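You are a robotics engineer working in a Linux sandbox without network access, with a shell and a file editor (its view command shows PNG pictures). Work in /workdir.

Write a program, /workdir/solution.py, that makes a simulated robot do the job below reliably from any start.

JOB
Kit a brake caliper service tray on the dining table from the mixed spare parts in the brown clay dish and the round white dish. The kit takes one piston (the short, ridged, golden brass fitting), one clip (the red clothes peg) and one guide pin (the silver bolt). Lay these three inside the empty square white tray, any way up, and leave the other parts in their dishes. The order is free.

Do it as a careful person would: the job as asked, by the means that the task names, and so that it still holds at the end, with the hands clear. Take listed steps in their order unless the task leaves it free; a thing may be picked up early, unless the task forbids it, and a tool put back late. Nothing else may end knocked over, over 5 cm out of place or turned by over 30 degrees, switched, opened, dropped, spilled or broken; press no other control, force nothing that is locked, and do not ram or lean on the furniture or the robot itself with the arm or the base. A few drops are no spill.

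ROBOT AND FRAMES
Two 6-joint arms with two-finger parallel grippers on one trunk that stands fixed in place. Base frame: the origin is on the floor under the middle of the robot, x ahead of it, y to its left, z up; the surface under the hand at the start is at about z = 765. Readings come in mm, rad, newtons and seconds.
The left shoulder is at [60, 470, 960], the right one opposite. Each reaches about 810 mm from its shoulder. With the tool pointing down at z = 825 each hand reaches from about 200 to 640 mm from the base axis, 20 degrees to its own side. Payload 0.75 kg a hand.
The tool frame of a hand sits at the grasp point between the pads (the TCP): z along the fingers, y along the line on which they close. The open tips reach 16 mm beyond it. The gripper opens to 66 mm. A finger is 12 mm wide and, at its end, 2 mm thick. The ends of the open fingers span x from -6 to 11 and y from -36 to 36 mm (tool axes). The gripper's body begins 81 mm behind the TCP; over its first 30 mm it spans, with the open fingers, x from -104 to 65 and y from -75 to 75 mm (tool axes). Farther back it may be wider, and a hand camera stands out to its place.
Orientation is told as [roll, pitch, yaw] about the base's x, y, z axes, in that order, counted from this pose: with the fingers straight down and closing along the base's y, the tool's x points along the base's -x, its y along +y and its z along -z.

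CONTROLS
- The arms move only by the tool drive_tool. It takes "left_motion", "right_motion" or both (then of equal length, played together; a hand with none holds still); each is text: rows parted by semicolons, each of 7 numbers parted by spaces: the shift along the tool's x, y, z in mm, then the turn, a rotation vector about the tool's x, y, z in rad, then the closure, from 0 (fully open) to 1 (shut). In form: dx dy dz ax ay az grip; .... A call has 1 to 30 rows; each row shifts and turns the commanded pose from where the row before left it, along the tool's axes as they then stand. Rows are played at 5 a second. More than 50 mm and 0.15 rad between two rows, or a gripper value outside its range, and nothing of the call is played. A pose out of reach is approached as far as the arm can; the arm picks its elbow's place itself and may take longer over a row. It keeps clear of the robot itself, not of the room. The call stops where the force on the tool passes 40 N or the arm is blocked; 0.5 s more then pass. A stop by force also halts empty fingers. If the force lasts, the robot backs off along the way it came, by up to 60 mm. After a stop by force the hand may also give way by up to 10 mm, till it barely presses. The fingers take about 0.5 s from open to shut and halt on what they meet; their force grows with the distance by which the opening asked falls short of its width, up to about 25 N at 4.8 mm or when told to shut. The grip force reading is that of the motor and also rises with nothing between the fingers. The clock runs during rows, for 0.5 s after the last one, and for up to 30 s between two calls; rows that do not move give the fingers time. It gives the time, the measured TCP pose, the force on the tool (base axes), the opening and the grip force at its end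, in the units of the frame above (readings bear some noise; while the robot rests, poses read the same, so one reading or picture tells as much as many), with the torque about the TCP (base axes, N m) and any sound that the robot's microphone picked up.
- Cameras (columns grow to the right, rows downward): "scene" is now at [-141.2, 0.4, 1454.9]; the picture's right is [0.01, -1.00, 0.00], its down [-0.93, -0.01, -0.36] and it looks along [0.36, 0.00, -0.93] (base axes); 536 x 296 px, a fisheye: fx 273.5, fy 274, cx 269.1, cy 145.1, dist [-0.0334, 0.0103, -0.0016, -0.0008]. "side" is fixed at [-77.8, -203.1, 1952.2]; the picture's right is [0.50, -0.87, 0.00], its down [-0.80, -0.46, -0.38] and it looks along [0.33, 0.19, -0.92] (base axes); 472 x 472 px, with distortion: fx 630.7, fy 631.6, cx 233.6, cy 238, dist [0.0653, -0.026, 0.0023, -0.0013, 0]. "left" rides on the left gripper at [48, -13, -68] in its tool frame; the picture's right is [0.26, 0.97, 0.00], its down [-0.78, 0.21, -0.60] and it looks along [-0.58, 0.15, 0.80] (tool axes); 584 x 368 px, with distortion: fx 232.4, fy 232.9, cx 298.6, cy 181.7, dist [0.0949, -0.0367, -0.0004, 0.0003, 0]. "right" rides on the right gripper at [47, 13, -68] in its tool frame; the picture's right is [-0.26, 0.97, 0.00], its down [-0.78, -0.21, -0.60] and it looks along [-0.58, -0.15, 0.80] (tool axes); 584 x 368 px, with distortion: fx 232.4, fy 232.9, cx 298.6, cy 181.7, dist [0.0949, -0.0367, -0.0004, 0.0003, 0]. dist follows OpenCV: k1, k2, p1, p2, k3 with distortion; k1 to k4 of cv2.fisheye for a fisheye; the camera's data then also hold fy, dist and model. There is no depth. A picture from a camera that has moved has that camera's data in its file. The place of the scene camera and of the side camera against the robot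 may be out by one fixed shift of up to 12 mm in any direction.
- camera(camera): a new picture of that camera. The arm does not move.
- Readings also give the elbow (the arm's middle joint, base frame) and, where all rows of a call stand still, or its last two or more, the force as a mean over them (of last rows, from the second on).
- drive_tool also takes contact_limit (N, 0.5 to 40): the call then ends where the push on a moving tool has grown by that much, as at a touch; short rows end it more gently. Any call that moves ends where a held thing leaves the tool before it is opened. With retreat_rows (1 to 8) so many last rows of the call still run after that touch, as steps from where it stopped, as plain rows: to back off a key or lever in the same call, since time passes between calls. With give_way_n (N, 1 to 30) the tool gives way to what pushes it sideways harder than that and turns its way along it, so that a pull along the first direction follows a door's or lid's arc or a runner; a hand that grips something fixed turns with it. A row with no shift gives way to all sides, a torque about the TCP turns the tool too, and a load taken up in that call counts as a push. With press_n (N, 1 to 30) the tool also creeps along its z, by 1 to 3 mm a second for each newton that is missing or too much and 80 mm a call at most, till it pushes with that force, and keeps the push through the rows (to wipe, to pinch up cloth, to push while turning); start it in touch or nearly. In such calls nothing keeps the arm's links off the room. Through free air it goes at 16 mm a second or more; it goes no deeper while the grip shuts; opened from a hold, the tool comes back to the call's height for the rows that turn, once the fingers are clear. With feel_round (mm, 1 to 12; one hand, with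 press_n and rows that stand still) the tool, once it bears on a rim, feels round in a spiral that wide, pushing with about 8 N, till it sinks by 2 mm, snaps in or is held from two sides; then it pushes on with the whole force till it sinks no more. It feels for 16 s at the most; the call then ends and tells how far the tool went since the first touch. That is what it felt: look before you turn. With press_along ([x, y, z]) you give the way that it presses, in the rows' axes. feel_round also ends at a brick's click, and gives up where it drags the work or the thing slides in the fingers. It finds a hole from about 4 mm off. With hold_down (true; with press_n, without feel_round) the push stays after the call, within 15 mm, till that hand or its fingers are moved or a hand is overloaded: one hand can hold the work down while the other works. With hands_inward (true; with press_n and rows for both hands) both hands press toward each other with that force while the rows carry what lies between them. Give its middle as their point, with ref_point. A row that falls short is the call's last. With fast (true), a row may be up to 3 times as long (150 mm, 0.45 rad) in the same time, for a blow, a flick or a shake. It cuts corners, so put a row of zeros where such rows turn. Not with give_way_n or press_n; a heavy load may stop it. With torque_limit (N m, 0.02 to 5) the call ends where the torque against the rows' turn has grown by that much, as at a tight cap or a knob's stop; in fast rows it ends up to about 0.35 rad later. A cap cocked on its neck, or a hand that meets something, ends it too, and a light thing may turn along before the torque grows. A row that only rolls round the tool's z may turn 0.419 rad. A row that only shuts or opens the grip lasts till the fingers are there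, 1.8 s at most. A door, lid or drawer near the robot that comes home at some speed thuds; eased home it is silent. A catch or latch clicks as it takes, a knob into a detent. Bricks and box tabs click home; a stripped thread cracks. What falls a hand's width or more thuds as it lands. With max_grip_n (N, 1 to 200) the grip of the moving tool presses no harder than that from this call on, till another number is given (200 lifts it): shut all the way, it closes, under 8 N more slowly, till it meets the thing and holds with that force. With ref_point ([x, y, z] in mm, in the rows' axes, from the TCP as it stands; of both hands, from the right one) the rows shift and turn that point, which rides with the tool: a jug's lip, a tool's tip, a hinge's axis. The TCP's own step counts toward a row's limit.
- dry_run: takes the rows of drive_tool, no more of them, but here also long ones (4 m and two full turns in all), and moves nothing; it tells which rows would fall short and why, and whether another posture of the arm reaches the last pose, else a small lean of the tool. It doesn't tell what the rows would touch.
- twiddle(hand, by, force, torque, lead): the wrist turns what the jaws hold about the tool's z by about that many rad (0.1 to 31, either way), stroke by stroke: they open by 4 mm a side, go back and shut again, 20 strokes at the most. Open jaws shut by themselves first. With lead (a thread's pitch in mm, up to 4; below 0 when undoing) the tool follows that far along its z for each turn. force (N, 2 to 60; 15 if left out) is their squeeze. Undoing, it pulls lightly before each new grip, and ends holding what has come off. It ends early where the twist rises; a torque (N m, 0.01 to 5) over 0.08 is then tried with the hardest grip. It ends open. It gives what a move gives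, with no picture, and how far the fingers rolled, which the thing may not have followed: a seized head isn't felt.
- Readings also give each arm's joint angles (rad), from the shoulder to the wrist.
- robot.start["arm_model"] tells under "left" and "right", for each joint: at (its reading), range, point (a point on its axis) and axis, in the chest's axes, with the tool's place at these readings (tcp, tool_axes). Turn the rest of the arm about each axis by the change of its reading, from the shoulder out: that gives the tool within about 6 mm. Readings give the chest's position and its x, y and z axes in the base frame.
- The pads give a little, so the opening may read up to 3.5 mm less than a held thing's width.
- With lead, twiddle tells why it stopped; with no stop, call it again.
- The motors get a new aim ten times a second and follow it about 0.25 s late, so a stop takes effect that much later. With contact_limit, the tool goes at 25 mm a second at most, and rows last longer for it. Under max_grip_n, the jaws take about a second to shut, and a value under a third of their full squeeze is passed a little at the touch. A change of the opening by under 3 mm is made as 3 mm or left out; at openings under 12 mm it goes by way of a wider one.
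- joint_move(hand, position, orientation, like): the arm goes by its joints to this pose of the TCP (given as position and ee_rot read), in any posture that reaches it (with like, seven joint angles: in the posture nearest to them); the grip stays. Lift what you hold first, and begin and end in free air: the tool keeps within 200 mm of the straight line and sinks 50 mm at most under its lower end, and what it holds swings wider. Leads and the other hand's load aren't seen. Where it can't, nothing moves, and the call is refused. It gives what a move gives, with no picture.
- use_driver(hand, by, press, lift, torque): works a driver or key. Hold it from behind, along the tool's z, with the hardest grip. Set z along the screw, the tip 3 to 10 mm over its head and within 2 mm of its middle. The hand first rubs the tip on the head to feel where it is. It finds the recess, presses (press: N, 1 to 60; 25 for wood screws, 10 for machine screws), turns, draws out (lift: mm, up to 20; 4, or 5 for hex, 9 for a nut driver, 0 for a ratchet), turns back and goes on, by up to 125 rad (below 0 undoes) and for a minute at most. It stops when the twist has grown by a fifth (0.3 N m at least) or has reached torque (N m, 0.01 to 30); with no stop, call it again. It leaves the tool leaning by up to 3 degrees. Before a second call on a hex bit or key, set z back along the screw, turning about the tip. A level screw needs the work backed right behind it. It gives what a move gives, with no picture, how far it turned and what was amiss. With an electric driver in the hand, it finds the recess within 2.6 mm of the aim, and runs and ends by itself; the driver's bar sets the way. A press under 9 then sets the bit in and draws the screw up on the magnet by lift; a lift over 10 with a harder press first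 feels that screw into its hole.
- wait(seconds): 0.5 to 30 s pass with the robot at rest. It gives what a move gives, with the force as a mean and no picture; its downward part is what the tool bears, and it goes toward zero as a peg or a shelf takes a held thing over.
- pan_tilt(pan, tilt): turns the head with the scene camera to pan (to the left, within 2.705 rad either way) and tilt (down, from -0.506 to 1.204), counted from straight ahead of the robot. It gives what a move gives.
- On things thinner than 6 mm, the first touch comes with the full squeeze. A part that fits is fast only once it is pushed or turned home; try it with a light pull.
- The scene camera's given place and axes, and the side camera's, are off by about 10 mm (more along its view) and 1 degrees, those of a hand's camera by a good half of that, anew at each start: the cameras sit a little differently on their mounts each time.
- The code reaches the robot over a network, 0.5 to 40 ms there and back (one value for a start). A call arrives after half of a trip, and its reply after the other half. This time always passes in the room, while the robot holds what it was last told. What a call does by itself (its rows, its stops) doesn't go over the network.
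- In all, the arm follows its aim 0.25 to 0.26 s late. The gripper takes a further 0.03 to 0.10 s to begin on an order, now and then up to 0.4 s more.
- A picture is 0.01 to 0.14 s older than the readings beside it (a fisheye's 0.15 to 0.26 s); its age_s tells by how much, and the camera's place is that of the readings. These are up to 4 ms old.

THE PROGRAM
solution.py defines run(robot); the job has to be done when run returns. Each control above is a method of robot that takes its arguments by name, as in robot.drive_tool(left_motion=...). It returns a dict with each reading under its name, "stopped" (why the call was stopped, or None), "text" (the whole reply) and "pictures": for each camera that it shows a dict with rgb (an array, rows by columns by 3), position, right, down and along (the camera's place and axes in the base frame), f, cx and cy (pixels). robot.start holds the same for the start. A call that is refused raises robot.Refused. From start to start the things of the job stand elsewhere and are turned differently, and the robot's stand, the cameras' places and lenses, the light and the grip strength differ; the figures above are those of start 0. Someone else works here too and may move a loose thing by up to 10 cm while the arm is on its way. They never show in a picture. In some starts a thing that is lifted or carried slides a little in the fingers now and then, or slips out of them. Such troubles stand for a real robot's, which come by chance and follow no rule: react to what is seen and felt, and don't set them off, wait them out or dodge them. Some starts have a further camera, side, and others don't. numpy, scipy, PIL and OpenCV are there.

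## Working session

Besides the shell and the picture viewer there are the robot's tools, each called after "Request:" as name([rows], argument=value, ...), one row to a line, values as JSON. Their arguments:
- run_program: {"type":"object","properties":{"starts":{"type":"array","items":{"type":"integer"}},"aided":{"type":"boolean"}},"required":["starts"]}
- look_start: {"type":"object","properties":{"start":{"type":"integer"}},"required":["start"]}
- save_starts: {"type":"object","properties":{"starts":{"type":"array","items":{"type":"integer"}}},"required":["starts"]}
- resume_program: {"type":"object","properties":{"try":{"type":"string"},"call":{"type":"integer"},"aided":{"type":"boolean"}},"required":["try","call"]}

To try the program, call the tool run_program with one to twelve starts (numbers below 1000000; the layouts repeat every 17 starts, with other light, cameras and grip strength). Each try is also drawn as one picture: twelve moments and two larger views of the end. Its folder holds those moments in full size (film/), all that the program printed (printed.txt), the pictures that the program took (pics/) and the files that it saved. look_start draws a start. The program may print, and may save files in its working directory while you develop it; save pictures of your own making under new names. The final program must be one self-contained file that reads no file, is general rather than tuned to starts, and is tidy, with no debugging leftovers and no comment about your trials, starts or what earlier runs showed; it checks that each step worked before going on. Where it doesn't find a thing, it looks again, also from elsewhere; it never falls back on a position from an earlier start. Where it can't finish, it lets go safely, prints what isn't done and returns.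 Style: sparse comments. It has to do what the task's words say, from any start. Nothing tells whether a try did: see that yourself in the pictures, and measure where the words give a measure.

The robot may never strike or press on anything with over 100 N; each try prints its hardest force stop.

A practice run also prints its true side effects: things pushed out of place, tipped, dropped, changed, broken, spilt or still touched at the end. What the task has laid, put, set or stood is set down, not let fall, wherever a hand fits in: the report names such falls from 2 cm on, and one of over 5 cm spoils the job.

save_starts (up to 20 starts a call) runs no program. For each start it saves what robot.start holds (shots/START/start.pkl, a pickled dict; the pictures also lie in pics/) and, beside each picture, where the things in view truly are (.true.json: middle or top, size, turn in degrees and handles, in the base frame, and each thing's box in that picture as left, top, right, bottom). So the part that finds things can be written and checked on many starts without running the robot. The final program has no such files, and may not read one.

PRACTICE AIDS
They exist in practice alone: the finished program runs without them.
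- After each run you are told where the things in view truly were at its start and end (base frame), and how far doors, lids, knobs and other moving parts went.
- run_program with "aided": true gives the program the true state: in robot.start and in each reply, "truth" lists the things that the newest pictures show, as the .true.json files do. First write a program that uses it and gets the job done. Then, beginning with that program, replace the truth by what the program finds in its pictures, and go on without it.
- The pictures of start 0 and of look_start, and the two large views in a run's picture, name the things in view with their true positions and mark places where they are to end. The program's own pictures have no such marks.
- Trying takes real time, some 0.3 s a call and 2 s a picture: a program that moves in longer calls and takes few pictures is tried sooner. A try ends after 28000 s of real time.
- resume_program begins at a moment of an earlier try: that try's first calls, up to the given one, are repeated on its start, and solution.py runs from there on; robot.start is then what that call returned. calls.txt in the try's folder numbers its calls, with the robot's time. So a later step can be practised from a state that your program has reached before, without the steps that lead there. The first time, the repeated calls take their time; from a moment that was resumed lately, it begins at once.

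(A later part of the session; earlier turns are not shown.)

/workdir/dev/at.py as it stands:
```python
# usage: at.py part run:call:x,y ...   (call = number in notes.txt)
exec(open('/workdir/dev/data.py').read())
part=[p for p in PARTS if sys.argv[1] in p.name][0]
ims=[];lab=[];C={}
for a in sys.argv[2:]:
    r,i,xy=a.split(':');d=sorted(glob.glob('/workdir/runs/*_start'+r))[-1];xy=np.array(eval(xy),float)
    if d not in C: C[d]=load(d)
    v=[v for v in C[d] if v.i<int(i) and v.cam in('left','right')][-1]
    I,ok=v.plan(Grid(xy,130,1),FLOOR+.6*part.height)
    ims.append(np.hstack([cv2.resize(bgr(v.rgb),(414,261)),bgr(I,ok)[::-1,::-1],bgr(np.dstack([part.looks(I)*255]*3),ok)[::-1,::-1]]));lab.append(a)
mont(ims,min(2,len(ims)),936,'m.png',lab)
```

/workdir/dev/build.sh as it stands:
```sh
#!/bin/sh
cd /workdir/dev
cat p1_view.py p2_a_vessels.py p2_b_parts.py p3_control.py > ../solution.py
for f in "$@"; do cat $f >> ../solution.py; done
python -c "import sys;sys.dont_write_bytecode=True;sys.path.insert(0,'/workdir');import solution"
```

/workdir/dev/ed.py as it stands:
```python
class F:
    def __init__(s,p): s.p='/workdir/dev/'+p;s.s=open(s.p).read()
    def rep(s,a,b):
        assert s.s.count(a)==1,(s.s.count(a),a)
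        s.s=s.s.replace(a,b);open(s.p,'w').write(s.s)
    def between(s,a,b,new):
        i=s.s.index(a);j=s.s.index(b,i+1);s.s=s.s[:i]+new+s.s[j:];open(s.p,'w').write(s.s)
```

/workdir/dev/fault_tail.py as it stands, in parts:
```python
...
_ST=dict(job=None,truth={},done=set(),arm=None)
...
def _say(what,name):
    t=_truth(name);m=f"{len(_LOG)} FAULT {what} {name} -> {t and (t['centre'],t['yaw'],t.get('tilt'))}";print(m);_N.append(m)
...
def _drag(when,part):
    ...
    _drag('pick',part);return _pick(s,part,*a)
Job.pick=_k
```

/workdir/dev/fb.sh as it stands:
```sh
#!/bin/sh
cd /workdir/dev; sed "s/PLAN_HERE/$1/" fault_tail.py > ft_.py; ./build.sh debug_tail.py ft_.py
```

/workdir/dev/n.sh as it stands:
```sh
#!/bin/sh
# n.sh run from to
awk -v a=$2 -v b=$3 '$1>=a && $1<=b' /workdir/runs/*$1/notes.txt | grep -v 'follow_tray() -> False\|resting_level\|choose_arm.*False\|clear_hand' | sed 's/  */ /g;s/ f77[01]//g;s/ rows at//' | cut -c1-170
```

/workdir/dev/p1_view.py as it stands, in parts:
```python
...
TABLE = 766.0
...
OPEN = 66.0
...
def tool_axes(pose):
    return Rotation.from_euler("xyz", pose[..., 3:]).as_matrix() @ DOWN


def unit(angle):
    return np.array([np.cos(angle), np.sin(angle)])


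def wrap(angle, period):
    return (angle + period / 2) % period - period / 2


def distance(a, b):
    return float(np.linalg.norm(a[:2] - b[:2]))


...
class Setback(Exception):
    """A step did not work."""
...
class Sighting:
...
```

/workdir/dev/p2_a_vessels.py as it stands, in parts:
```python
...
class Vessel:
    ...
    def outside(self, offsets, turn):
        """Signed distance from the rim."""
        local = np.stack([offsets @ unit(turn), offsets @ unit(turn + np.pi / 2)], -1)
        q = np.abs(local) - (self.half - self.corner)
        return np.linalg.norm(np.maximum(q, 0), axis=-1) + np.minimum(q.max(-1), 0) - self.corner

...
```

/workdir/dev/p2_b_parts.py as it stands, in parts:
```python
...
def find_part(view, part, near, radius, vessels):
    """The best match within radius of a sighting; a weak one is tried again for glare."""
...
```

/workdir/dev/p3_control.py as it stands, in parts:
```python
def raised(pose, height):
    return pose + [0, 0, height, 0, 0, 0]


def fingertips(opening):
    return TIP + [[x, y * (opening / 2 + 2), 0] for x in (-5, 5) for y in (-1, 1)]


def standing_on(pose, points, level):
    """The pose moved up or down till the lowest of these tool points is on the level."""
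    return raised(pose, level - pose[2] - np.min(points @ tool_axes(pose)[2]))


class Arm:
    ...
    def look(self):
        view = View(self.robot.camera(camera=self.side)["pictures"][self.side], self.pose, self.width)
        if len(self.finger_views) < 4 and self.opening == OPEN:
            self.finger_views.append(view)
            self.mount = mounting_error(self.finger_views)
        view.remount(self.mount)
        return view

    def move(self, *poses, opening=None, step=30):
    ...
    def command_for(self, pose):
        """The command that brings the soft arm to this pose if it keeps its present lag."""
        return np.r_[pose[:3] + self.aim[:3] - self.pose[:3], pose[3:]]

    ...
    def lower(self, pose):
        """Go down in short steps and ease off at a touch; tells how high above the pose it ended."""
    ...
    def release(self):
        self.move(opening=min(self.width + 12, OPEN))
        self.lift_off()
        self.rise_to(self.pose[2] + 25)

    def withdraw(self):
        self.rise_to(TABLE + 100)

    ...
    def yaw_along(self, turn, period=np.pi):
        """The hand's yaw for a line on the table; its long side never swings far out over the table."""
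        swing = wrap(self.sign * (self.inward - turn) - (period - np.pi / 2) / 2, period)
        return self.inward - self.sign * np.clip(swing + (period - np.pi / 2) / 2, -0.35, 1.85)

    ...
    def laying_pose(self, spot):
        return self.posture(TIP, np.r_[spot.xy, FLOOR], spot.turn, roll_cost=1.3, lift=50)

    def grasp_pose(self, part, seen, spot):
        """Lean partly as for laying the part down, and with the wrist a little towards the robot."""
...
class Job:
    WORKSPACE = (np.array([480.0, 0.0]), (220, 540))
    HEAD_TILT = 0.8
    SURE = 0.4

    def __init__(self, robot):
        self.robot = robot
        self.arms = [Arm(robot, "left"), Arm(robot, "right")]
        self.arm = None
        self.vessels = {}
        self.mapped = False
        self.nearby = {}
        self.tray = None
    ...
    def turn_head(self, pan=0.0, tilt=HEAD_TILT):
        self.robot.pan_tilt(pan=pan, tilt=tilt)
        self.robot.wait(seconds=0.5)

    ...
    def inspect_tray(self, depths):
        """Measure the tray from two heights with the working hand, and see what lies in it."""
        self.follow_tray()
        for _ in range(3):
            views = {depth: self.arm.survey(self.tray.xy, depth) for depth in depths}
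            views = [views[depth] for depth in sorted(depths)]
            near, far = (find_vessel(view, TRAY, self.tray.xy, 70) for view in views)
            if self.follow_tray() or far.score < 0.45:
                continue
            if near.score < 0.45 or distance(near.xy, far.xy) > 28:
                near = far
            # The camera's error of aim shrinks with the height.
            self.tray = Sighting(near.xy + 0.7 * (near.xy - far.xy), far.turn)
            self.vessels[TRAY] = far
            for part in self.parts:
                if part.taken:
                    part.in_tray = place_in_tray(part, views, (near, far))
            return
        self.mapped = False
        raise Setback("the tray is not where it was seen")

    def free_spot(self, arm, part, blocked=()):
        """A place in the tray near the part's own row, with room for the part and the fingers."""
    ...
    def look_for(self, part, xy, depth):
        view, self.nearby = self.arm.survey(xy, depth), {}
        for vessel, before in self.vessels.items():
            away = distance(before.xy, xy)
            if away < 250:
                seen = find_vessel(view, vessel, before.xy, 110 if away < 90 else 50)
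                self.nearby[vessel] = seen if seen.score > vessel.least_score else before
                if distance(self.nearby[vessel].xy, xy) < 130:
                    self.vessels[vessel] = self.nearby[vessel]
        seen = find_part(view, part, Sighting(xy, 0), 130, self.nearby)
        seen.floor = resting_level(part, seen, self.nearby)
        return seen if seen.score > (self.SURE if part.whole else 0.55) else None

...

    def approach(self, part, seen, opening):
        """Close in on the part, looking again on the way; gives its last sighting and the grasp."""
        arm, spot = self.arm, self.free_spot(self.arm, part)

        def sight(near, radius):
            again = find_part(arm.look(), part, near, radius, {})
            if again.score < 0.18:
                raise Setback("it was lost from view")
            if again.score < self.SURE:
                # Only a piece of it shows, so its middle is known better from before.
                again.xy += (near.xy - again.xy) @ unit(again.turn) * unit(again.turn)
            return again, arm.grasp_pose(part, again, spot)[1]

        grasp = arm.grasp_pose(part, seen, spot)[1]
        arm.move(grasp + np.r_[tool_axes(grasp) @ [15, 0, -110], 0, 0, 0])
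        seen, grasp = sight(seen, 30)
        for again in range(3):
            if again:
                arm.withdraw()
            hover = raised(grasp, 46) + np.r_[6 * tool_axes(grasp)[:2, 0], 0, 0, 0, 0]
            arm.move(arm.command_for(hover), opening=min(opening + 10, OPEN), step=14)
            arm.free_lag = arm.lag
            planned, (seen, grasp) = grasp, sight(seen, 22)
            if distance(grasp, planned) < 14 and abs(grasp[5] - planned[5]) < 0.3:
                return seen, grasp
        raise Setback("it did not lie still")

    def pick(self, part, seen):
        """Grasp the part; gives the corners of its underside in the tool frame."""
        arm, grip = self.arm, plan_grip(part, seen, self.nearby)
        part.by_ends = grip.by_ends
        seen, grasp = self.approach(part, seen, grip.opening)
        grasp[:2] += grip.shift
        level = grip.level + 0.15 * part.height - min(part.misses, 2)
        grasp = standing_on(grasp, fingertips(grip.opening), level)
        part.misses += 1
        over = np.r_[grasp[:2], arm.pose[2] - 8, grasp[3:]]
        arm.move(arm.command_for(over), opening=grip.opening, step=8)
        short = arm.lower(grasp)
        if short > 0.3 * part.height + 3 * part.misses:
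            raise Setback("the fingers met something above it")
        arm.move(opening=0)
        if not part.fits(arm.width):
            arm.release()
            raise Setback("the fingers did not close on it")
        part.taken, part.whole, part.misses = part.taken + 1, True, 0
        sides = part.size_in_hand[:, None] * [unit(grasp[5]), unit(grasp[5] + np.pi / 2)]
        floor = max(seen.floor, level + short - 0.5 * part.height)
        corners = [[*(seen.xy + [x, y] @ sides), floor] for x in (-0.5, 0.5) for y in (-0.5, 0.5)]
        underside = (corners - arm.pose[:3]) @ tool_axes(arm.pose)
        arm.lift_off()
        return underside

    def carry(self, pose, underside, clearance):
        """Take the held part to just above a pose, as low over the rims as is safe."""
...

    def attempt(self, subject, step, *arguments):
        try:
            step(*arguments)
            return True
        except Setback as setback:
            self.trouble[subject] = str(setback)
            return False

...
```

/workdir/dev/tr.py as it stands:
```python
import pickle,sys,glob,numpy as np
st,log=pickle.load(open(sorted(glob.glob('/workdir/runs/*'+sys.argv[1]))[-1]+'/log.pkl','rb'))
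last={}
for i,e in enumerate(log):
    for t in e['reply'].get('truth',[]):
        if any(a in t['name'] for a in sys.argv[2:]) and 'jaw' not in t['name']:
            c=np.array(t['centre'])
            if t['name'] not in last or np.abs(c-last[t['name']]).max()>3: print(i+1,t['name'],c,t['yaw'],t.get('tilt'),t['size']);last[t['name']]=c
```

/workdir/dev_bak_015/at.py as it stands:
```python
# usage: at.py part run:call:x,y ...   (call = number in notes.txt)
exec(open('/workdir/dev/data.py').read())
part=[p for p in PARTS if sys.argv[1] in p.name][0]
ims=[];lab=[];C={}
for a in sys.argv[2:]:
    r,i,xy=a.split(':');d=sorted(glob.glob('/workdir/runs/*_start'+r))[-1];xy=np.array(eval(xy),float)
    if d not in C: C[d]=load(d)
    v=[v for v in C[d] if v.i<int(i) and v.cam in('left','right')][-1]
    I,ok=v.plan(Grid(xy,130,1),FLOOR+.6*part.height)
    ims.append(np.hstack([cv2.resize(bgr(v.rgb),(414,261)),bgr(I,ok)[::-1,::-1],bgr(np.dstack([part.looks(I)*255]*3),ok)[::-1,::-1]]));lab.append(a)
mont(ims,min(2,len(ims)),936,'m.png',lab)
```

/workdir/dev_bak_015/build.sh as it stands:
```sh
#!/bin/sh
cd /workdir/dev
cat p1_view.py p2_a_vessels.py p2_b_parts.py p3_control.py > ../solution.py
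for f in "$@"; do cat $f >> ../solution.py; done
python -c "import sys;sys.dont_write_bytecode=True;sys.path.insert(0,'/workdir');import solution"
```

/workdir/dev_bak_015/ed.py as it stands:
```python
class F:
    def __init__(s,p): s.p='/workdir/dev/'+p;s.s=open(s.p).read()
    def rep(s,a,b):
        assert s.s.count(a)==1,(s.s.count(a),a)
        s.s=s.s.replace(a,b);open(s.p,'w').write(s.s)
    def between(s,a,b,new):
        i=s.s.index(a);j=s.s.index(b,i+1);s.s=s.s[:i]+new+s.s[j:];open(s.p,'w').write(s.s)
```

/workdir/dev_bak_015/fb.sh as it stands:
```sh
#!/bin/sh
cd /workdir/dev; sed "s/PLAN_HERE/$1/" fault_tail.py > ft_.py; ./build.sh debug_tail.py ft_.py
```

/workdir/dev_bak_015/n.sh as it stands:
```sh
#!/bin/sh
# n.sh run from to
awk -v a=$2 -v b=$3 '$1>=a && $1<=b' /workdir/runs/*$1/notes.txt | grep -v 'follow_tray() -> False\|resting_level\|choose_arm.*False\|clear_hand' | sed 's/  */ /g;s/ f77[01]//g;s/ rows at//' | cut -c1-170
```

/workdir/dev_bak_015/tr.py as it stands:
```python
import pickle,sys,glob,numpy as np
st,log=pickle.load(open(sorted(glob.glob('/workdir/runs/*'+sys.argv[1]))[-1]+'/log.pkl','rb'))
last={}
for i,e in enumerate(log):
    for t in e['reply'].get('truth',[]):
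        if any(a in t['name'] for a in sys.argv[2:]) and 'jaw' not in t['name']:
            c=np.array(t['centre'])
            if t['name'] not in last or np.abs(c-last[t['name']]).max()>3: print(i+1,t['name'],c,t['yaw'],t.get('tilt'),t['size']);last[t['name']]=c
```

```bash
cd /workdir/dev; cat > e2.py <<'E'
from ed import F
c=F('p3_control.py')
c.between('    def approach(','    def pick(','''    def sight_again(self, part, before, radius, least):
        """A new sighting near an earlier one; a faint match has to lie the same way."""
        seen = find_part(self.arm.look(), part, before, radius, {})
        parallel = abs(wrap(seen.turn - before.turn, np.pi)) < 0.22
        if seen.score < self.LIKELY:
            # Only a piece of it shows, so its middle is known better from before.
            seen.xy += (before.xy - seen.xy) @ unit(seen.turn) * unit(seen.turn)
        return seen if seen.score > (least if parallel else self.SURE) else None

    def approach(self, part, seen, opening):
        """Close in on the part, looking again on the way; gives its last sighting and the grasp."""
        arm, spot, close = self.arm, self.free_spot(self.arm, part), None
        # A faint match from close by counts only after a second look from higher up.
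        for least in (0.45, 0.18, 0.18):
            arm.withdraw()
            if not close:
                grasp = arm.grasp_pose(part, seen, spot)[1]
                arm.move(grasp + np.r_[tool_axes(grasp) @ [15, 0, -110], 0, 0, 0], opening=OPEN)
            seen = close or self.sight_again(part, seen, 30, 0.3)
            if not seen:
                raise Setback("it no longer lay where it had been seen")
            planned = arm.grasp_pose(part, seen, spot)[1]
            hover = raised(planned, 46) + np.r_[6 * tool_axes(planned)[:2, 0], 0, 0, 0, 0]
            arm.move(arm.command_for(hover), opening=min(opening + 10, OPEN), step=14)
            arm.free_lag = arm.lag
            close = self.sight_again(part, seen, 22, least)
            if close:
                grasp = arm.grasp_pose(part, close, spot)[1]
                if distance(grasp, planned) < 14 and abs(grasp[5] - planned[5]) < 0.3:
                    return close, grasp
        raise Setback("it was lost from view")

''')
c.rep('    SURE = 0.4\n','    LIKELY, SURE = 0.4, 0.55\n')
c.rep('(self.SURE if part.whole else 0.55)','(self.LIKELY if part.whole else self.SURE)')
c.between('    def attempt(','        for part in self.parts:\n            if not part.in_tray:','''    def attempt(self, subject, step, *arguments, tries=1):
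        for _ in range(tries):
            try:
                step(*arguments)
                return True
            except Setback as setback:
                self.trouble[subject] = str(setback)
        return False

    def work(self):
        for arm in self.arms:
            self.attempt(arm, arm.park, tries=3)
        self.turn_head()
        for _ in range(7):
            for part in self.parts:
                if part.in_tray:
                    continue
                self.attempt(part, self.transfer, part)
                if self.arm and self.attempt(part, self.clear_hand, tries=3):
                    self.attempt(part, self.inspect_tray, (130, 240), tries=2)

    def finish(self):
        if self.arm:
            self.attempt(self.arm, self.clear_hand, tries=3)
            self.attempt(self.arm, self.arm.park, tries=3)
''')
E
python e2.py
cat > e3.py <<'E'
from ed import F
c=F('fault_tail.py')
c.rep('''Job.pick=_k''','''Job.pick=_k
_sa=Job.sight_again
def _s(s,part,b,radius,least):
    r=_sa(s,part,b,radius,least)
    if radius==30: _drag('hover',part)
    return r
Job.sight_again=_s''')
E
python e3.py; ./fb.sh "{'seed':1,('hover','piston'):('clay dish',150,60),('pick','guide pin'):('white dish',-110,70),('hover','guide pin'):('white dish',180,50),('hover','clip'):('white dish',-30,45),('lay','piston'):('tray',180,60)}"
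```

```text
(no output)
```

Request:
run_program(starts=[3,6,10], aided=true)

```text
start 3: the program ran to its end; ended at 357 s after 272 calls; force stops 0; side effects: clay dish was pushed out of place; saucer dish was pushed out of place; picture: runs/017_start3/film.png
truly, at the start (base frame, mm): hose coupling middle [434.0, 250.0, 782.0], turned -90.0 degrees; enamel tray middle [419.0, 50.0, 776.0], turned -90.0 degrees; clothes peg middle [389.0, -150.0, 773.0], turned -90.0 degrees; coach bolt middle [454.0, -150.0, 777.0], turned -90.0 degrees; clothes peg jaw middle [389.0, -155.0, 781.0], turned to -0.0 degrees (shut 0.0, open 11.0); saucer dish middle [419.0, -150.0, 777.0], turned -90.0 degrees; hex nut middle [422.0, -190.0, 774.0], turned -90.0 degrees; basil plant middle [641.0, -103.0, 943.0], turned -82.0 degrees; clay casserole dish middle [459.0, 250.0, 787.0], turned -90.0 degrees; battery cell middle [489.0, 250.0, 778.0], turned -90.0 degrees; plant saucer middle [644.0, -105.0, 774.0], turned -82.0 degrees
truly, at the end (base frame, mm): hose coupling middle [409.0, 61.0, 781.0], turned -89.0 degrees; enamel tray middle [372.0, 51.0, 776.0], turned -89.0 degrees; clothes peg middle [332.0, 54.0, 773.0], turned -91.0 degrees; coach bolt middle [370.0, 53.0, 777.0], turned -87.0 degrees; hex nut middle [355.0, -265.0, 774.0], turned -65.0 degrees; clay casserole dish middle [404.0, 276.0, 787.0], turned -93.0 degrees; battery cell middle [433.0, 276.0, 778.0], turned -94.0 degrees; saucer dish middle [343.0, -224.0, 777.0], turned -64.0 degrees
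truly, parts that move: clothes peg jaw turns from 0 (shut) to 11 (open) degrees: -0 at the start, -0 to -0 on the way, -0 at the end
28 FAULT moved clay dish -> ([404.0, 276.0, 787.0], -93.0, 0)
SETBACK 34 approach it no longer lay where it had been seen
64 FAULT moved white dish -> ([385.0, -208.0, 777.0], -83.0, 0)
81 FAULT moved white dish -> ([325.0, -193.0, 777.0], -65.0, 0)
SETBACK 81 approach it no longer lay where it had been seen
114 FAULT moved white dish -> ([346.0, -220.0, 777.0], -63.0, 0)
192 FAULT moved tray -> ([372.0, 51.0, 776.0], -89.0, 0)
The piston, the clip and the guide pin lie in the tray.

start 6: the program ran to its end; ended at 351 s after 283 calls; force stops 0; side effects: clay dish was pushed out of place; orange tray was pushed out of place; picture: runs/017_start6/film.png
truly, at the start (base frame, mm): hose coupling middle [385.0, 283.0, 782.0], turned -90.0 degrees; enamel tray middle [370.0, 83.0, 776.0], turned -90.0 degrees; clothes peg middle [340.0, -117.0, 773.0], turned -90.0 degrees; coach bolt middle [405.0, -117.0, 777.0], turned -90.0 degrees; clay casserole dish middle [410.0, 283.0, 787.0], turned -90.0 degrees; battery cell middle [440.0, 283.0, 778.0], turned -90.0 degrees; clothes peg jaw middle [340.0, -122.0, 781.0], turned to -0.0 degrees (shut 0.0, open 11.0); saucer dish middle [370.0, -117.0, 777.0], turned -90.0 degrees; hex nut middle [373.0, -157.0, 774.0], turned -90.0 degrees; basil plant middle [592.0, -70.0, 943.0], turned -82.0 degrees; woven tablecloth middle [703.0, 277.0, 717.0], its own corners [[128.0, 974.0, 464.0], [230.0, -577.0, 532.0], [1236.0, -541.0, 530.0], [1203.0, 1015.0, 472.0]], 63% lying open; plant saucer middle [595.0, -72.0, 774.0], turned -82.0 degrees
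truly, at the end (base frame, mm): hose coupling middle [354.0, 112.0, 781.0], turned -92.0 degrees; enamel tray middle [305.0, 83.0, 776.0], turned -92.0 degrees; clothes peg middle [259.0, 68.0, 773.0], turned -96.0 degrees; coach bolt middle [310.0, 64.0, 777.0], turned -93.0 degrees; clay casserole dish middle [346.0, 346.0, 787.0], turned -61.0 degrees; battery cell middle [369.0, 368.0, 778.0], turned -55.0 degrees; hex nut middle [340.0, -187.0, 774.0], turned -104.0 degrees; saucer dish middle [362.0, -153.0, 777.0], turned -114.0 degrees; clothes peg jaw middle [258.0, 63.0, 781.0], turned to -0.0 degrees (shut 0.0, open 11.0)
truly, parts that move: clothes peg jaw turns from 0 (shut) to 11 (open) degrees: -0 at the start, -0 to -0 on the way, -0 at the end
28 FAULT moved clay dish -> ([347.0, 347.0, 787.0], -61.0, 0)
SETBACK 34 approach it no longer lay where it had been seen
64 FAULT moved white dish -> ([363.0, -80.0, 779.0], -52.0, 3)
80 FAULT moved white dish -> ([346.0, -134.0, 777.0], -117.0, 0)
SETBACK 80 approach it no longer lay where it had been seen
106 FAULT moved white dish -> ([366.0, -159.0, 777.0], -115.0, 0)
183 FAULT moved tray -> ([305.0, 83.0, 776.0], -92.0, 0)
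SETBACK 228 pick the fingers did not close on it
The piston, the clip and the guide pin lie in the tray.

start 10: the program ran to its end; ended at 357 s after 280 calls; force stops 0; side effects: orange tray was pushed out of place; clay dish was pushed out of place; saucer dish was pushed out of place; picture: runs/017_start10/film.png
truly, at the start (base frame, mm): hose coupling middle [501.0, 250.0, 782.0], turned -90.0 degrees; enamel tray middle [486.0, 50.0, 776.0], turned -90.0 degrees; clothes peg middle [456.0, -150.0, 773.0], turned -90.0 degrees; coach bolt middle [521.0, -150.0, 777.0], turned -90.0 degrees; clothes peg jaw middle [456.0, -155.0, 781.0], turned to -0.0 degrees (shut 0.0, open 11.0); saucer dish middle [486.0, -150.0, 777.0], turned -90.0 degrees; hex nut middle [489.0, -190.0, 774.0], turned -90.0 degrees; basil plant middle [707.0, -103.0, 943.0], turned -82.0 degrees; clay casserole dish middle [526.0, 250.0, 787.0], turned -90.0 degrees; plant saucer middle [710.0, -105.0, 774.0], turned -82.0 degrees; battery cell middle [556.0, 250.0, 778.0], turned -90.0 degrees
truly, at the end (base frame, mm): hose coupling middle [472.0, 58.0, 781.0], turned -94.0 degrees; enamel tray middle [429.0, 44.0, 776.0], turned -93.0 degrees; clothes peg middle [393.0, 46.0, 773.0], turned -94.0 degrees; coach bolt middle [427.0, 37.0, 777.0], turned -94.0 degrees; clay casserole dish middle [472.0, 283.0, 787.0], turned -88.0 degrees; battery cell middle [501.0, 284.0, 778.0], turned -88.0 degrees; hex nut middle [468.0, -240.0, 774.0], turned -86.0 degrees; saucer dish middle [444.0, -211.0, 777.0], turned -62.0 degrees
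truly, parts that move: clothes peg jaw turns from 0 (shut) to 11 (open) degrees: -0 at the start, -0 to -0 on the way, -0 at the end
28 FAULT moved clay dish -> ([471.0, 282.0, 787.0], -88.0, 0)
SETBACK 34 approach it no longer lay where it had been seen
64 FAULT moved white dish -> ([453.0, -213.0, 777.0], -87.0, 0)
81 FAULT moved white dish -> ([398.0, -215.0, 777.0], -86.0, 0)
SETBACK 81 approach it no longer lay where it had been seen
109 FAULT moved white dish -> ([448.0, -209.0, 777.0], -61.0, 0)
SETBACK 115 approach it no longer lay where it had been seen
157 FAULT moved tray -> ([429.0, 44.0, 776.0], -94.0, 0)
The piston, the clip and the guide pin lie in the tray.
```

```bash
cd /workdir/dev; ./n.sh 017_start6 215 230 | cut -c1-150;  python tr.py 017_start6 "coach bolt" "saucer dish" | tail -12; for r in 3 10; do python tr.py 017_start$r "saucer dish" "clay casserole dish" "enamel tray" | awk '{ if ($(NF-3)>2) print}' | cut -c1-70 | head; done
```

```text
215 right 5 [ 348.7 -185.5 838.2 -1.9 -4.3 70. ] bias [ 0.3 1.8 -6.5] F [-6.4, -7.3, 3.8] w 42.1
216 find_part( guide pin <350,-179 64d s0.52> 22) -> <350,-177 65d s0.49> 
216 approach( guide pin <353,-184 63d s0.56> 32) -> (<350,-177 65d s0.49> [ 350. -174.7 782.7 -2. -4. 69.9]) 
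217 right 2 [ 348.1 -175.5 828.7 -2. -3.9 70. ] bias [ 2.3 2.7 -5. ] F [-8.4, -9.8, 3.4] w 32.0
218 right 2 [ 349.1 -173.8 818.5 -2. -3.9 70. ] bias [ 2.6 1.5 -4.8] F [-9.4, -10.7, 4.1] w 32.0
219 right 2 [ 351.4 -171.6 811.2 -2.3 -4.5 70. ] bias [ 1. -1.3 -7.5] F [-1.3, -0.5, 4.7] w 32.0
220 right 2 [ 353.1 -170.9 802.5 -2.4 -4.8 70. ] bias [-1.7 -4.1 -8.8] F [2.6, 2.8, 5.7] w 32.0
221 right 2 [ 350.7 -173.3 795.4 -2.5 -4.8 70. ] bias [-1.4 -4.4 -8.5] F [1.9, 3.3, 7.1] w 32.0
222 right 1 [ 349.6 -174.6 790.9 -2.4 -4.7 70. ] bias [-0.8 -4. -8. ] F [3.1, 3.9, 6.8] w 32.0
223 right 1 [ 349.7 -175.1 789.4 -2.4 -4.6 70. ] bias [-0.6 -3.6 -7.6] F [0.4, 1.1, 6.0] w 32.0
223 lower(right [ 350. -174.7 789.7 -2. -4. 69.9]) -> -0.3 
224 right 1 [ 349.2 -175.5 788.3 -2.1 -4.6 70. ] bias [-0.1 -3.2 -6.5] F [-3.4, -2.0, 4.7] w 0.0
225 right 1 [ 349.6 -175.1 788.4 -2.1 -4.7 70.1] bias [-0.5 -3.6 -6.6] F [2.6, 2.4, 4.9] w 11.9
226 right 2 [ 347.6 -176.8 790.5 -1.4 -3.2 70. ] bias [5.7 2.4 7.3] F [-3.1, -4.7, -7.1] w 11.9
227 right 2 [ 346.7 -177.4 813.1 -1.2 -2.8 70.1] bias [ 6.6 3. 10.7] F [-1.0, -1.3, -10.0] w 11.9
228 right 1 [ 346.5 -177.4 816.8 -1.1 -2.7 70.1] bias [ 6.8 3. 10.4] F [-1.6, -1.9, -9.9] w 11.9
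228 pick( guide pin <353,-184 63d s0.56>) !! the fingers did not close on it
228 transfer( guide pin) !! the fingers did not close on it
229 right 4 [ 347.8 -175.4 866.4 -1.2 -2.8 70.2] bias [ 5.5 1. 11. ] F [-1.0, -0.8, -9.6] w 11.9
230 find_vessel( tray [307.5 85. ] 125) -> <310,85 -3d s0.91> 
230 find_vessel( tray [307.5 85. ] 4) -> <310,85 -3d s0.91> 
122 saucer dish [ 364. -150.  777.] -115.0 0 [170.0, 170.0, 22.0]
224 coach bolt [ 356. -139.  777.] -131.0 0 [46.0, 14.0, 14.0]
249 coach bolt [ 352. -141.  781.] -111.0 3 [46.0, 14.0, 14.0]
251 coach bolt [ 349. -143.  802.] -111.0 3 [46.0, 14.0, 14.0]
252 coach bolt [ 350. -142.  810.] -111.0 3 [46.0, 14.0, 14.0]
253 coach bolt [310.  61. 827.] -94.0 1 [46.0, 14.0, 14.0]
255 coach bolt [309.  63. 818.] -93.0 1 [46.0, 14.0, 14.0]
256 coach bolt [311.  66. 811.] -93.0 1 [46.0, 14.0, 14.0]
257 coach bolt [311.  66. 801.] -94.0 2 [46.0, 14.0, 14.0]
258 coach bolt [310.  64. 793.] -94.0 2 [46.0, 14.0, 14.0]
259 coach bolt [310.  64. 786.] -94.0 2 [46.0, 14.0, 14.0]
261 coach bolt [310.  64. 780.] -94.0 2 [46.0, 14.0, 14.0]
```

```bash
cd /workdir/dev; python tr.py 017_start6 "coach bolt" "hex nut" | awk '$1>100 && $1<226' | tail -5; ./n.sh 017_start6 208 215 | grep find_part; python at.py pin 6:212:350,-160 6:214:350,-160 6:216:350,-160 6:238:350,-160
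```

```text
102 hex nut [ 341. -186.  774.] -92.0 1 [18.0, 18.0, 8.0]
122 coach bolt [ 362. -143.  777.] -118.0 0 [46.0, 14.0, 14.0]
122 hex nut [ 341. -181.  774.] -95.0 0 [18.0, 18.0, 8.0]
224 coach bolt [ 356. -139.  777.] -131.0 0 [46.0, 14.0, 14.0]
224 hex nut [ 341. -185.  774.] -103.0 0 [18.0, 18.0, 8.0]
210 find_part( piston <320,59 -3d s0.56> 100) -> <359,93 -90d s0.78> 
210 find_part( piston <320,64 -3d s0.80> 100) -> <363,87 88d s0.83> 
210 find_part( clip <320,59 -3d s0.56> 100) -> <271,51 84d s0.85> 
210 find_part( clip <320,64 -3d s0.80> 100) -> <273,46 84d s0.96> 
212 find_part( guide pin <409,-137 0d s0.00> 130) -> <353,-184 63d s0.56> 
214 find_part( guide pin <353,-184 63d s0.56> 30) -> <350,-179 64d s0.52> 
```

View /workdir/dev/m.png

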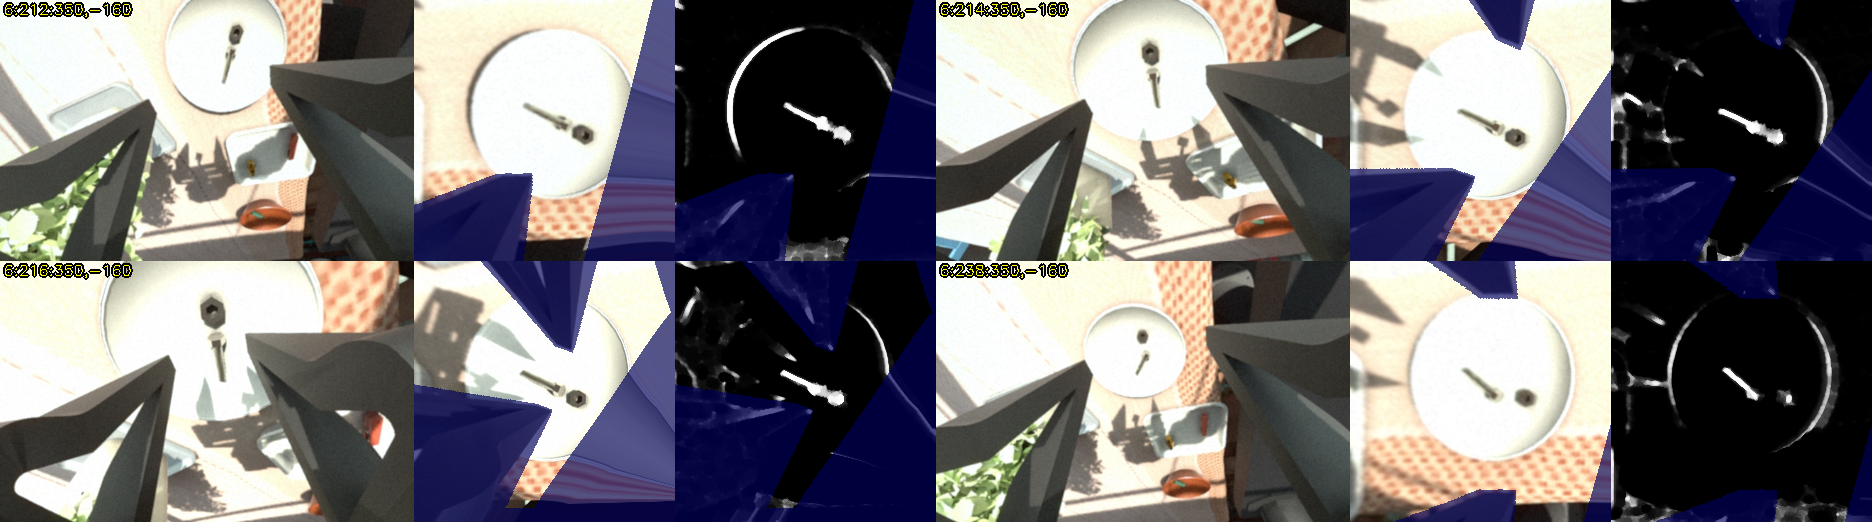

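```bash
cd /workdir/dev; cat >> fault_tail.py <<'E'
_lay3=Job.lay
def _l3(s,part,u):
    k=('move',part.name)
    if k not in _PLAN or k in _ST['done']: return _lay3(s,part,u)
    _ST['done'].add(k);arm=s.arm;rng=_ST['rng'];home=part.last_seen.copy()
    for _ in range(5000):
        xy=home+rng.uniform(60,100)*unit(rng.uniform(0,6.3));yaw=arm.yaw_along(rng.uniform(0,3.14))
        pts=xy+np.array([[a*(part.length/2+10),b*24] for a in(-1,0,1) for b in(-1,1)])@[unit(yaw),unit(yaw+np.pi/2)]
        if all(v.outside(pts-at.xy,at.turn).min()>3 for v,at in s.vessels.items()) and pts[:,0].min()>270: break
    else: return _lay3(s,part,u)
    u=np.r_[u,fingertips(arm.width+12)]
    pose=standing_on(arm.laying_pose(Sighting(xy,yaw))[1],u,TABLE+1)
    s.carry(pose,u,15);arm.lower(pose);arm.release();arm.withdraw();_say('moved',part.name);_ST['reset']=home
Job.lay=_l3
_tr3=Job.transfer
def _t3(s,part):
    _tr3(s,part)
    if 'reset' in _ST: part.last_seen=_ST.pop('reset');part.taken=0
Job.transfer=_t3
E
./fb.sh "{'seed':2,('move','piston'):1,('move','guide pin'):1,('move','clip'):1}"
```

```text
(no output)
```

Request:
run_program(starts=[3,10,16,8], aided=true)

```text
start 3: the program ran to its end; ended at 353 s after 294 calls; force stops 0; side effects: none; picture: runs/018_start3/film.png
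truly, at the start (base frame, mm): hose coupling middle [434.0, 250.0, 782.0], turned -90.0 degrees; enamel tray middle [419.0, 50.0, 776.0], turned -90.0 degrees; clothes peg middle [389.0, -150.0, 773.0], turned -90.0 degrees; coach bolt middle [454.0, -150.0, 777.0], turned -90.0 degrees; clothes peg jaw middle [389.0, -155.0, 781.0], turned to -0.0 degrees (shut 0.0, open 11.0); saucer dish middle [419.0, -150.0, 777.0], turned -90.0 degrees; hex nut middle [422.0, -190.0, 774.0], turned -90.0 degrees; basil plant middle [641.0, -103.0, 943.0], turned -82.0 degrees; clay casserole dish middle [459.0, 250.0, 787.0], turned -90.0 degrees; battery cell middle [489.0, 250.0, 778.0], turned -90.0 degrees; plant saucer middle [644.0, -105.0, 774.0], turned -82.0 degrees
truly, at the end (base frame, mm): hose coupling middle [454.0, 67.0, 781.0], turned -88.0 degrees; enamel tray middle [416.0, 54.0, 776.0], turned -89.0 degrees; clothes peg middle [371.0, 67.0, 773.0], turned -89.0 degrees; coach bolt middle [412.0, 55.0, 777.0], turned -88.0 degrees; clay casserole dish middle [458.0, 250.0, 787.0], turned -90.0 degrees; battery cell middle [488.0, 250.0, 778.0], turned -90.0 degrees; hex nut middle [424.0, -189.0, 774.0], turned -89.0 degrees; saucer dish middle [421.0, -149.0, 777.0], turned -89.0 degrees
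truly, parts that move: clothes peg jaw turns from 0 (shut) to 11 (open) degrees: -0 at the start, -0 to -0 on the way, -0 at the end
42 FAULT moved piston -> ([345.0, 197.0, 777.0], -74.0, 0)
87 FAULT moved guide pin -> ([503.0, -61.0, 773.0], -50.0, 0)
122 FAULT moved clip -> ([311.0, -85.0, 769.0], -109.0, 0)
The piston, the clip and the guide pin lie in the tray.

start 10: the program ran to its end; ended at 331 s after 275 calls; force stops 1, the hardest at 40 N; side effects: orange tray was pushed out of place; picture: runs/018_start10/film.png
truly, at the start (base frame, mm): hose coupling middle [501.0, 250.0, 782.0], turned -90.0 degrees; enamel tray middle [486.0, 50.0, 776.0], turned -90.0 degrees; clothes peg middle [456.0, -150.0, 773.0], turned -90.0 degrees; coach bolt middle [521.0, -150.0, 777.0], turned -90.0 degrees; clothes peg jaw middle [456.0, -155.0, 781.0], turned to -0.0 degrees (shut 0.0, open 11.0); saucer dish middle [486.0, -150.0, 777.0], turned -90.0 degrees; hex nut middle [489.0, -190.0, 774.0], turned -90.0 degrees; basil plant middle [707.0, -103.0, 943.0], turned -82.0 degrees; clay casserole dish middle [526.0, 250.0, 787.0], turned -90.0 degrees; plant saucer middle [710.0, -105.0, 774.0], turned -82.0 degrees; battery cell middle [556.0, 250.0, 778.0], turned -90.0 degrees
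truly, at the end (base frame, mm): hose coupling middle [491.0, 131.0, 781.0], turned -9.0 degrees; enamel tray middle [463.0, 128.0, 776.0], turned -99.0 degrees; clothes peg middle [420.0, 141.0, 773.0], turned -102.0 degrees; coach bolt middle [442.0, 97.0, 777.0], turned -107.0 degrees; clay casserole dish middle [533.0, 270.0, 787.0], turned -82.0 degrees; battery cell middle [561.0, 274.0, 778.0], turned -82.0 degrees; hex nut middle [489.0, -190.0, 774.0], turned -90.0 degrees; clothes peg jaw middle [419.0, 135.0, 781.0], turned to -0.0 degrees (shut 0.0, open 11.0); saucer dish middle [486.0, -150.0, 777.0], turned -90.0 degrees
truly, parts that move: clothes peg jaw turns from 0 (shut) to 11 (open) degrees: -0 at the start, -0 to -0 on the way, -0 at the end
42 FAULT moved piston -> ([429.0, 217.0, 777.0], -75.0, 0)
85 FAULT moved guide pin -> ([598.0, -96.0, 773.0], -86.0, 0)
121 FAULT moved clip -> ([405.0, -238.0, 769.0], -40.0, 0)
SETBACK 198 carry the arm was stopped (stopped in row 3 (right hand): the force on the tool passed its limit
The piston, the clip and the guide pin lie in the tray.

start 16: the program ran to its end; ended at 1283 s after 735 calls; force stops 0; side effects: none; picture: runs/018_start16/film.png
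truly, at the start (base frame, mm): hose coupling middle [483.0, 250.0, 782.0], turned -90.0 degrees; enamel tray middle [468.0, 50.0, 776.0], turned -90.0 degrees; clothes peg middle [438.0, -150.0, 773.0], turned -90.0 degrees; coach bolt middle [503.0, -150.0, 777.0], turned -90.0 degrees; clothes peg jaw middle [438.0, -155.0, 781.0], turned to -0.0 degrees (shut 0.0, open 11.0); hex nut middle [471.0, -190.0, 774.0], turned -90.0 degrees; saucer dish middle [468.0, -150.0, 777.0], turned -90.0 degrees; clay casserole dish middle [508.0, 250.0, 787.0], turned -90.0 degrees; battery cell middle [538.0, 250.0, 778.0], turned -90.0 degrees; basil plant middle [690.0, -103.0, 943.0], turned -82.0 degrees; plant saucer middle [693.0, -105.0, 774.0], turned -82.0 degrees
truly, at the end (base frame, mm): hose coupling middle [510.0, 76.0, 781.0], turned -92.0 degrees; enamel tray middle [468.0, 50.0, 776.0], turned -90.0 degrees; clothes peg middle [345.0, -111.0, 769.0], turned -86.0 degrees; coach bolt middle [502.0, -57.0, 773.0], turned -31.0 degrees; hex nut middle [486.0, -197.0, 774.0], turned -75.0 degrees; clay casserole dish middle [507.0, 250.0, 787.0], turned -90.0 degrees; saucer dish middle [472.0, -162.0, 777.0], turned -75.0 degrees; battery cell middle [537.0, 250.0, 778.0], turned -90.0 degrees; basil plant middle [722.0, -83.0, 943.0], turned -83.0 degrees; plant saucer middle [704.0, -98.0, 774.0], turned -82.0 degrees
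truly, parts that move: clothes peg jaw turns from 0 (shut) to 11 (open) degrees: -0 at the start, -0 to -0 on the way, -0 at the end
43 FAULT moved piston -> ([402.0, 277.0, 777.0], -134.0, 0)
78 FAULT moved guide pin -> ([598.0, -147.0, 773.0], -16.0, 0)
113 FAULT moved clip -> ([345.0, -111.0, 769.0], -86.0, 0)
NOTE 201 n: row 7 (row 7: joint 2 at its end (1 is at the shoulder); short by 8.0 mm and 0.052 rad)
NOTE 216  as far as the arm can: row 3 (row 3: the arm is stretched; short by 9.0 mm and 0.017 rad)
NOTE 218 as far as the arm can: row 2 (row 2: the arm is stretched; short by 13.0 mm and 0.017 rad)
SETBACK 255 approach it was lost from view
SETBACK 311 search it was not found
SETBACK 347 approach it was lost from view
SETBACK 405 search it was not found
SETBACK 441 approach it was lost from view
SETBACK 498 search it was not found
SETBACK 534 approach it was lost from view
SETBACK 592 search it was not found
SETBACK 628 approach it was lost from view
SETBACK 685 search it was not found
SETBACK 721 approach it was lost from view
Not done: the piston was not seen in the tray; the cause is not known
Not done: the guide pin was not seen in the tray; it was not found
Not done: the clip was not seen in the tray; it was lost from view

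start 8: the program ran to its end; ended at 747 s after 617 calls; force stops 0; side effects: none; picture: runs/018_start8/film.png
truly, at the start (base frame, mm): hose coupling middle [385.0, 389.0, 782.0], turned -90.0 degrees; enamel tray middle [370.0, 189.0, 776.0], turned -90.0 degrees; clothes peg middle [340.0, -11.0, 773.0], turned -90.0 degrees; coach bolt middle [405.0, -11.0, 777.0], turned -90.0 degrees; clothes peg jaw middle [340.0, -16.0, 781.0], turned to -0.0 degrees (shut 0.0, open 11.0); saucer dish middle [370.0, -11.0, 777.0], turned -90.0 degrees; hex nut middle [373.0, -51.0, 774.0], turned -90.0 degrees; clay casserole dish middle [410.0, 389.0, 787.0], turned -90.0 degrees; battery cell middle [440.0, 389.0, 778.0], turned -90.0 degrees; basil plant middle [592.0, 37.0, 943.0], turned -82.0 degrees; plant saucer middle [595.0, 35.0, 774.0], turned -82.0 degrees; woven tablecloth middle [703.0, 277.0, 717.0], its own corners [[128.0, 974.0, 464.0], [230.0, -577.0, 532.0], [1236.0, -541.0, 530.0], [1203.0, 1015.0, 472.0]], 63% lying open
truly, at the end (base frame, mm): hose coupling middle [414.0, 198.0, 781.0], turned -87.0 degrees; enamel tray middle [370.0, 189.0, 776.0], turned -90.0 degrees; clothes peg middle [330.0, 202.0, 773.0], turned -87.0 degrees; coach bolt middle [492.0, -56.0, 773.0], turned -129.0 degrees; basil plant middle [658.0, 29.0, 943.0], turned -71.0 degrees; clay casserole dish middle [410.0, 389.0, 787.0], turned -90.0 degrees; battery cell middle [440.0, 389.0, 778.0], turned -90.0 degrees; hex nut middle [373.0, -51.0, 774.0], turned -90.0 degrees; saucer dish middle [370.0, -11.0, 777.0], turned -90.0 degrees; plant saucer middle [636.0, 29.0, 774.0], turned -81.0 degrees; clothes peg jaw middle [330.0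, 197.0, 781.0], turned to -0.0 degrees (shut 0.0, open 11.0)
truly, parts that move: clothes peg jaw turns from 0 (shut) to 11 (open) degrees: -0 at the start, -0 to -0 on the way, -0 at the end
39 FAULT moved piston -> ([316.0, 479.0, 777.0], -125.0, 0)
69 FAULT moved guide pin -> ([487.0, -52.0, 773.0], -117.0, 0)
SETBACK 173 pick the fingers did not close on it
SETBACK 205 approach it was lost from view
NOTE 209 : row 5 (row 5: joint 2 at its end (1 is at the shoulder); short by 12.0 mm and 0.105 rad)
NOTE 211 as far as the arm can: row 3 (row 3: the arm is stretched; short by 20.0 mm and 0.017 rad)
NOTE 214 ed as far as the arm can: row 4 (row 4: the arm is stretched; short by 8.0 mm and 0.0 rad)
SETBACK 255 inspect_tray the tray is not where it was seen
SETBACK 288 inspect_tray the tray is not where it was seen
SETBACK 316 inspect_tray the tray is not where it was seen
SETBACK 353 inspect_tray the tray is not where it was seen
SETBACK 383 inspect_tray the tray is not where it was seen
SETBACK 414 inspect_tray the tray is not where it was seen
SETBACK 450 inspect_tray the tray is not where it was seen
SETBACK 487 inspect_tray the tray is not where it was seen
SETBACK 516 inspect_tray the tray is not where it was seen
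SETBACK 551 inspect_tray the tray is not where it was seen
SETBACK 583 inspect_tray the tray is not where it was seen
SETBACK 614 inspect_tray the tray is not where it was seen
Not done: the guide pin was not seen in the tray; the tray is not where it was seen
```

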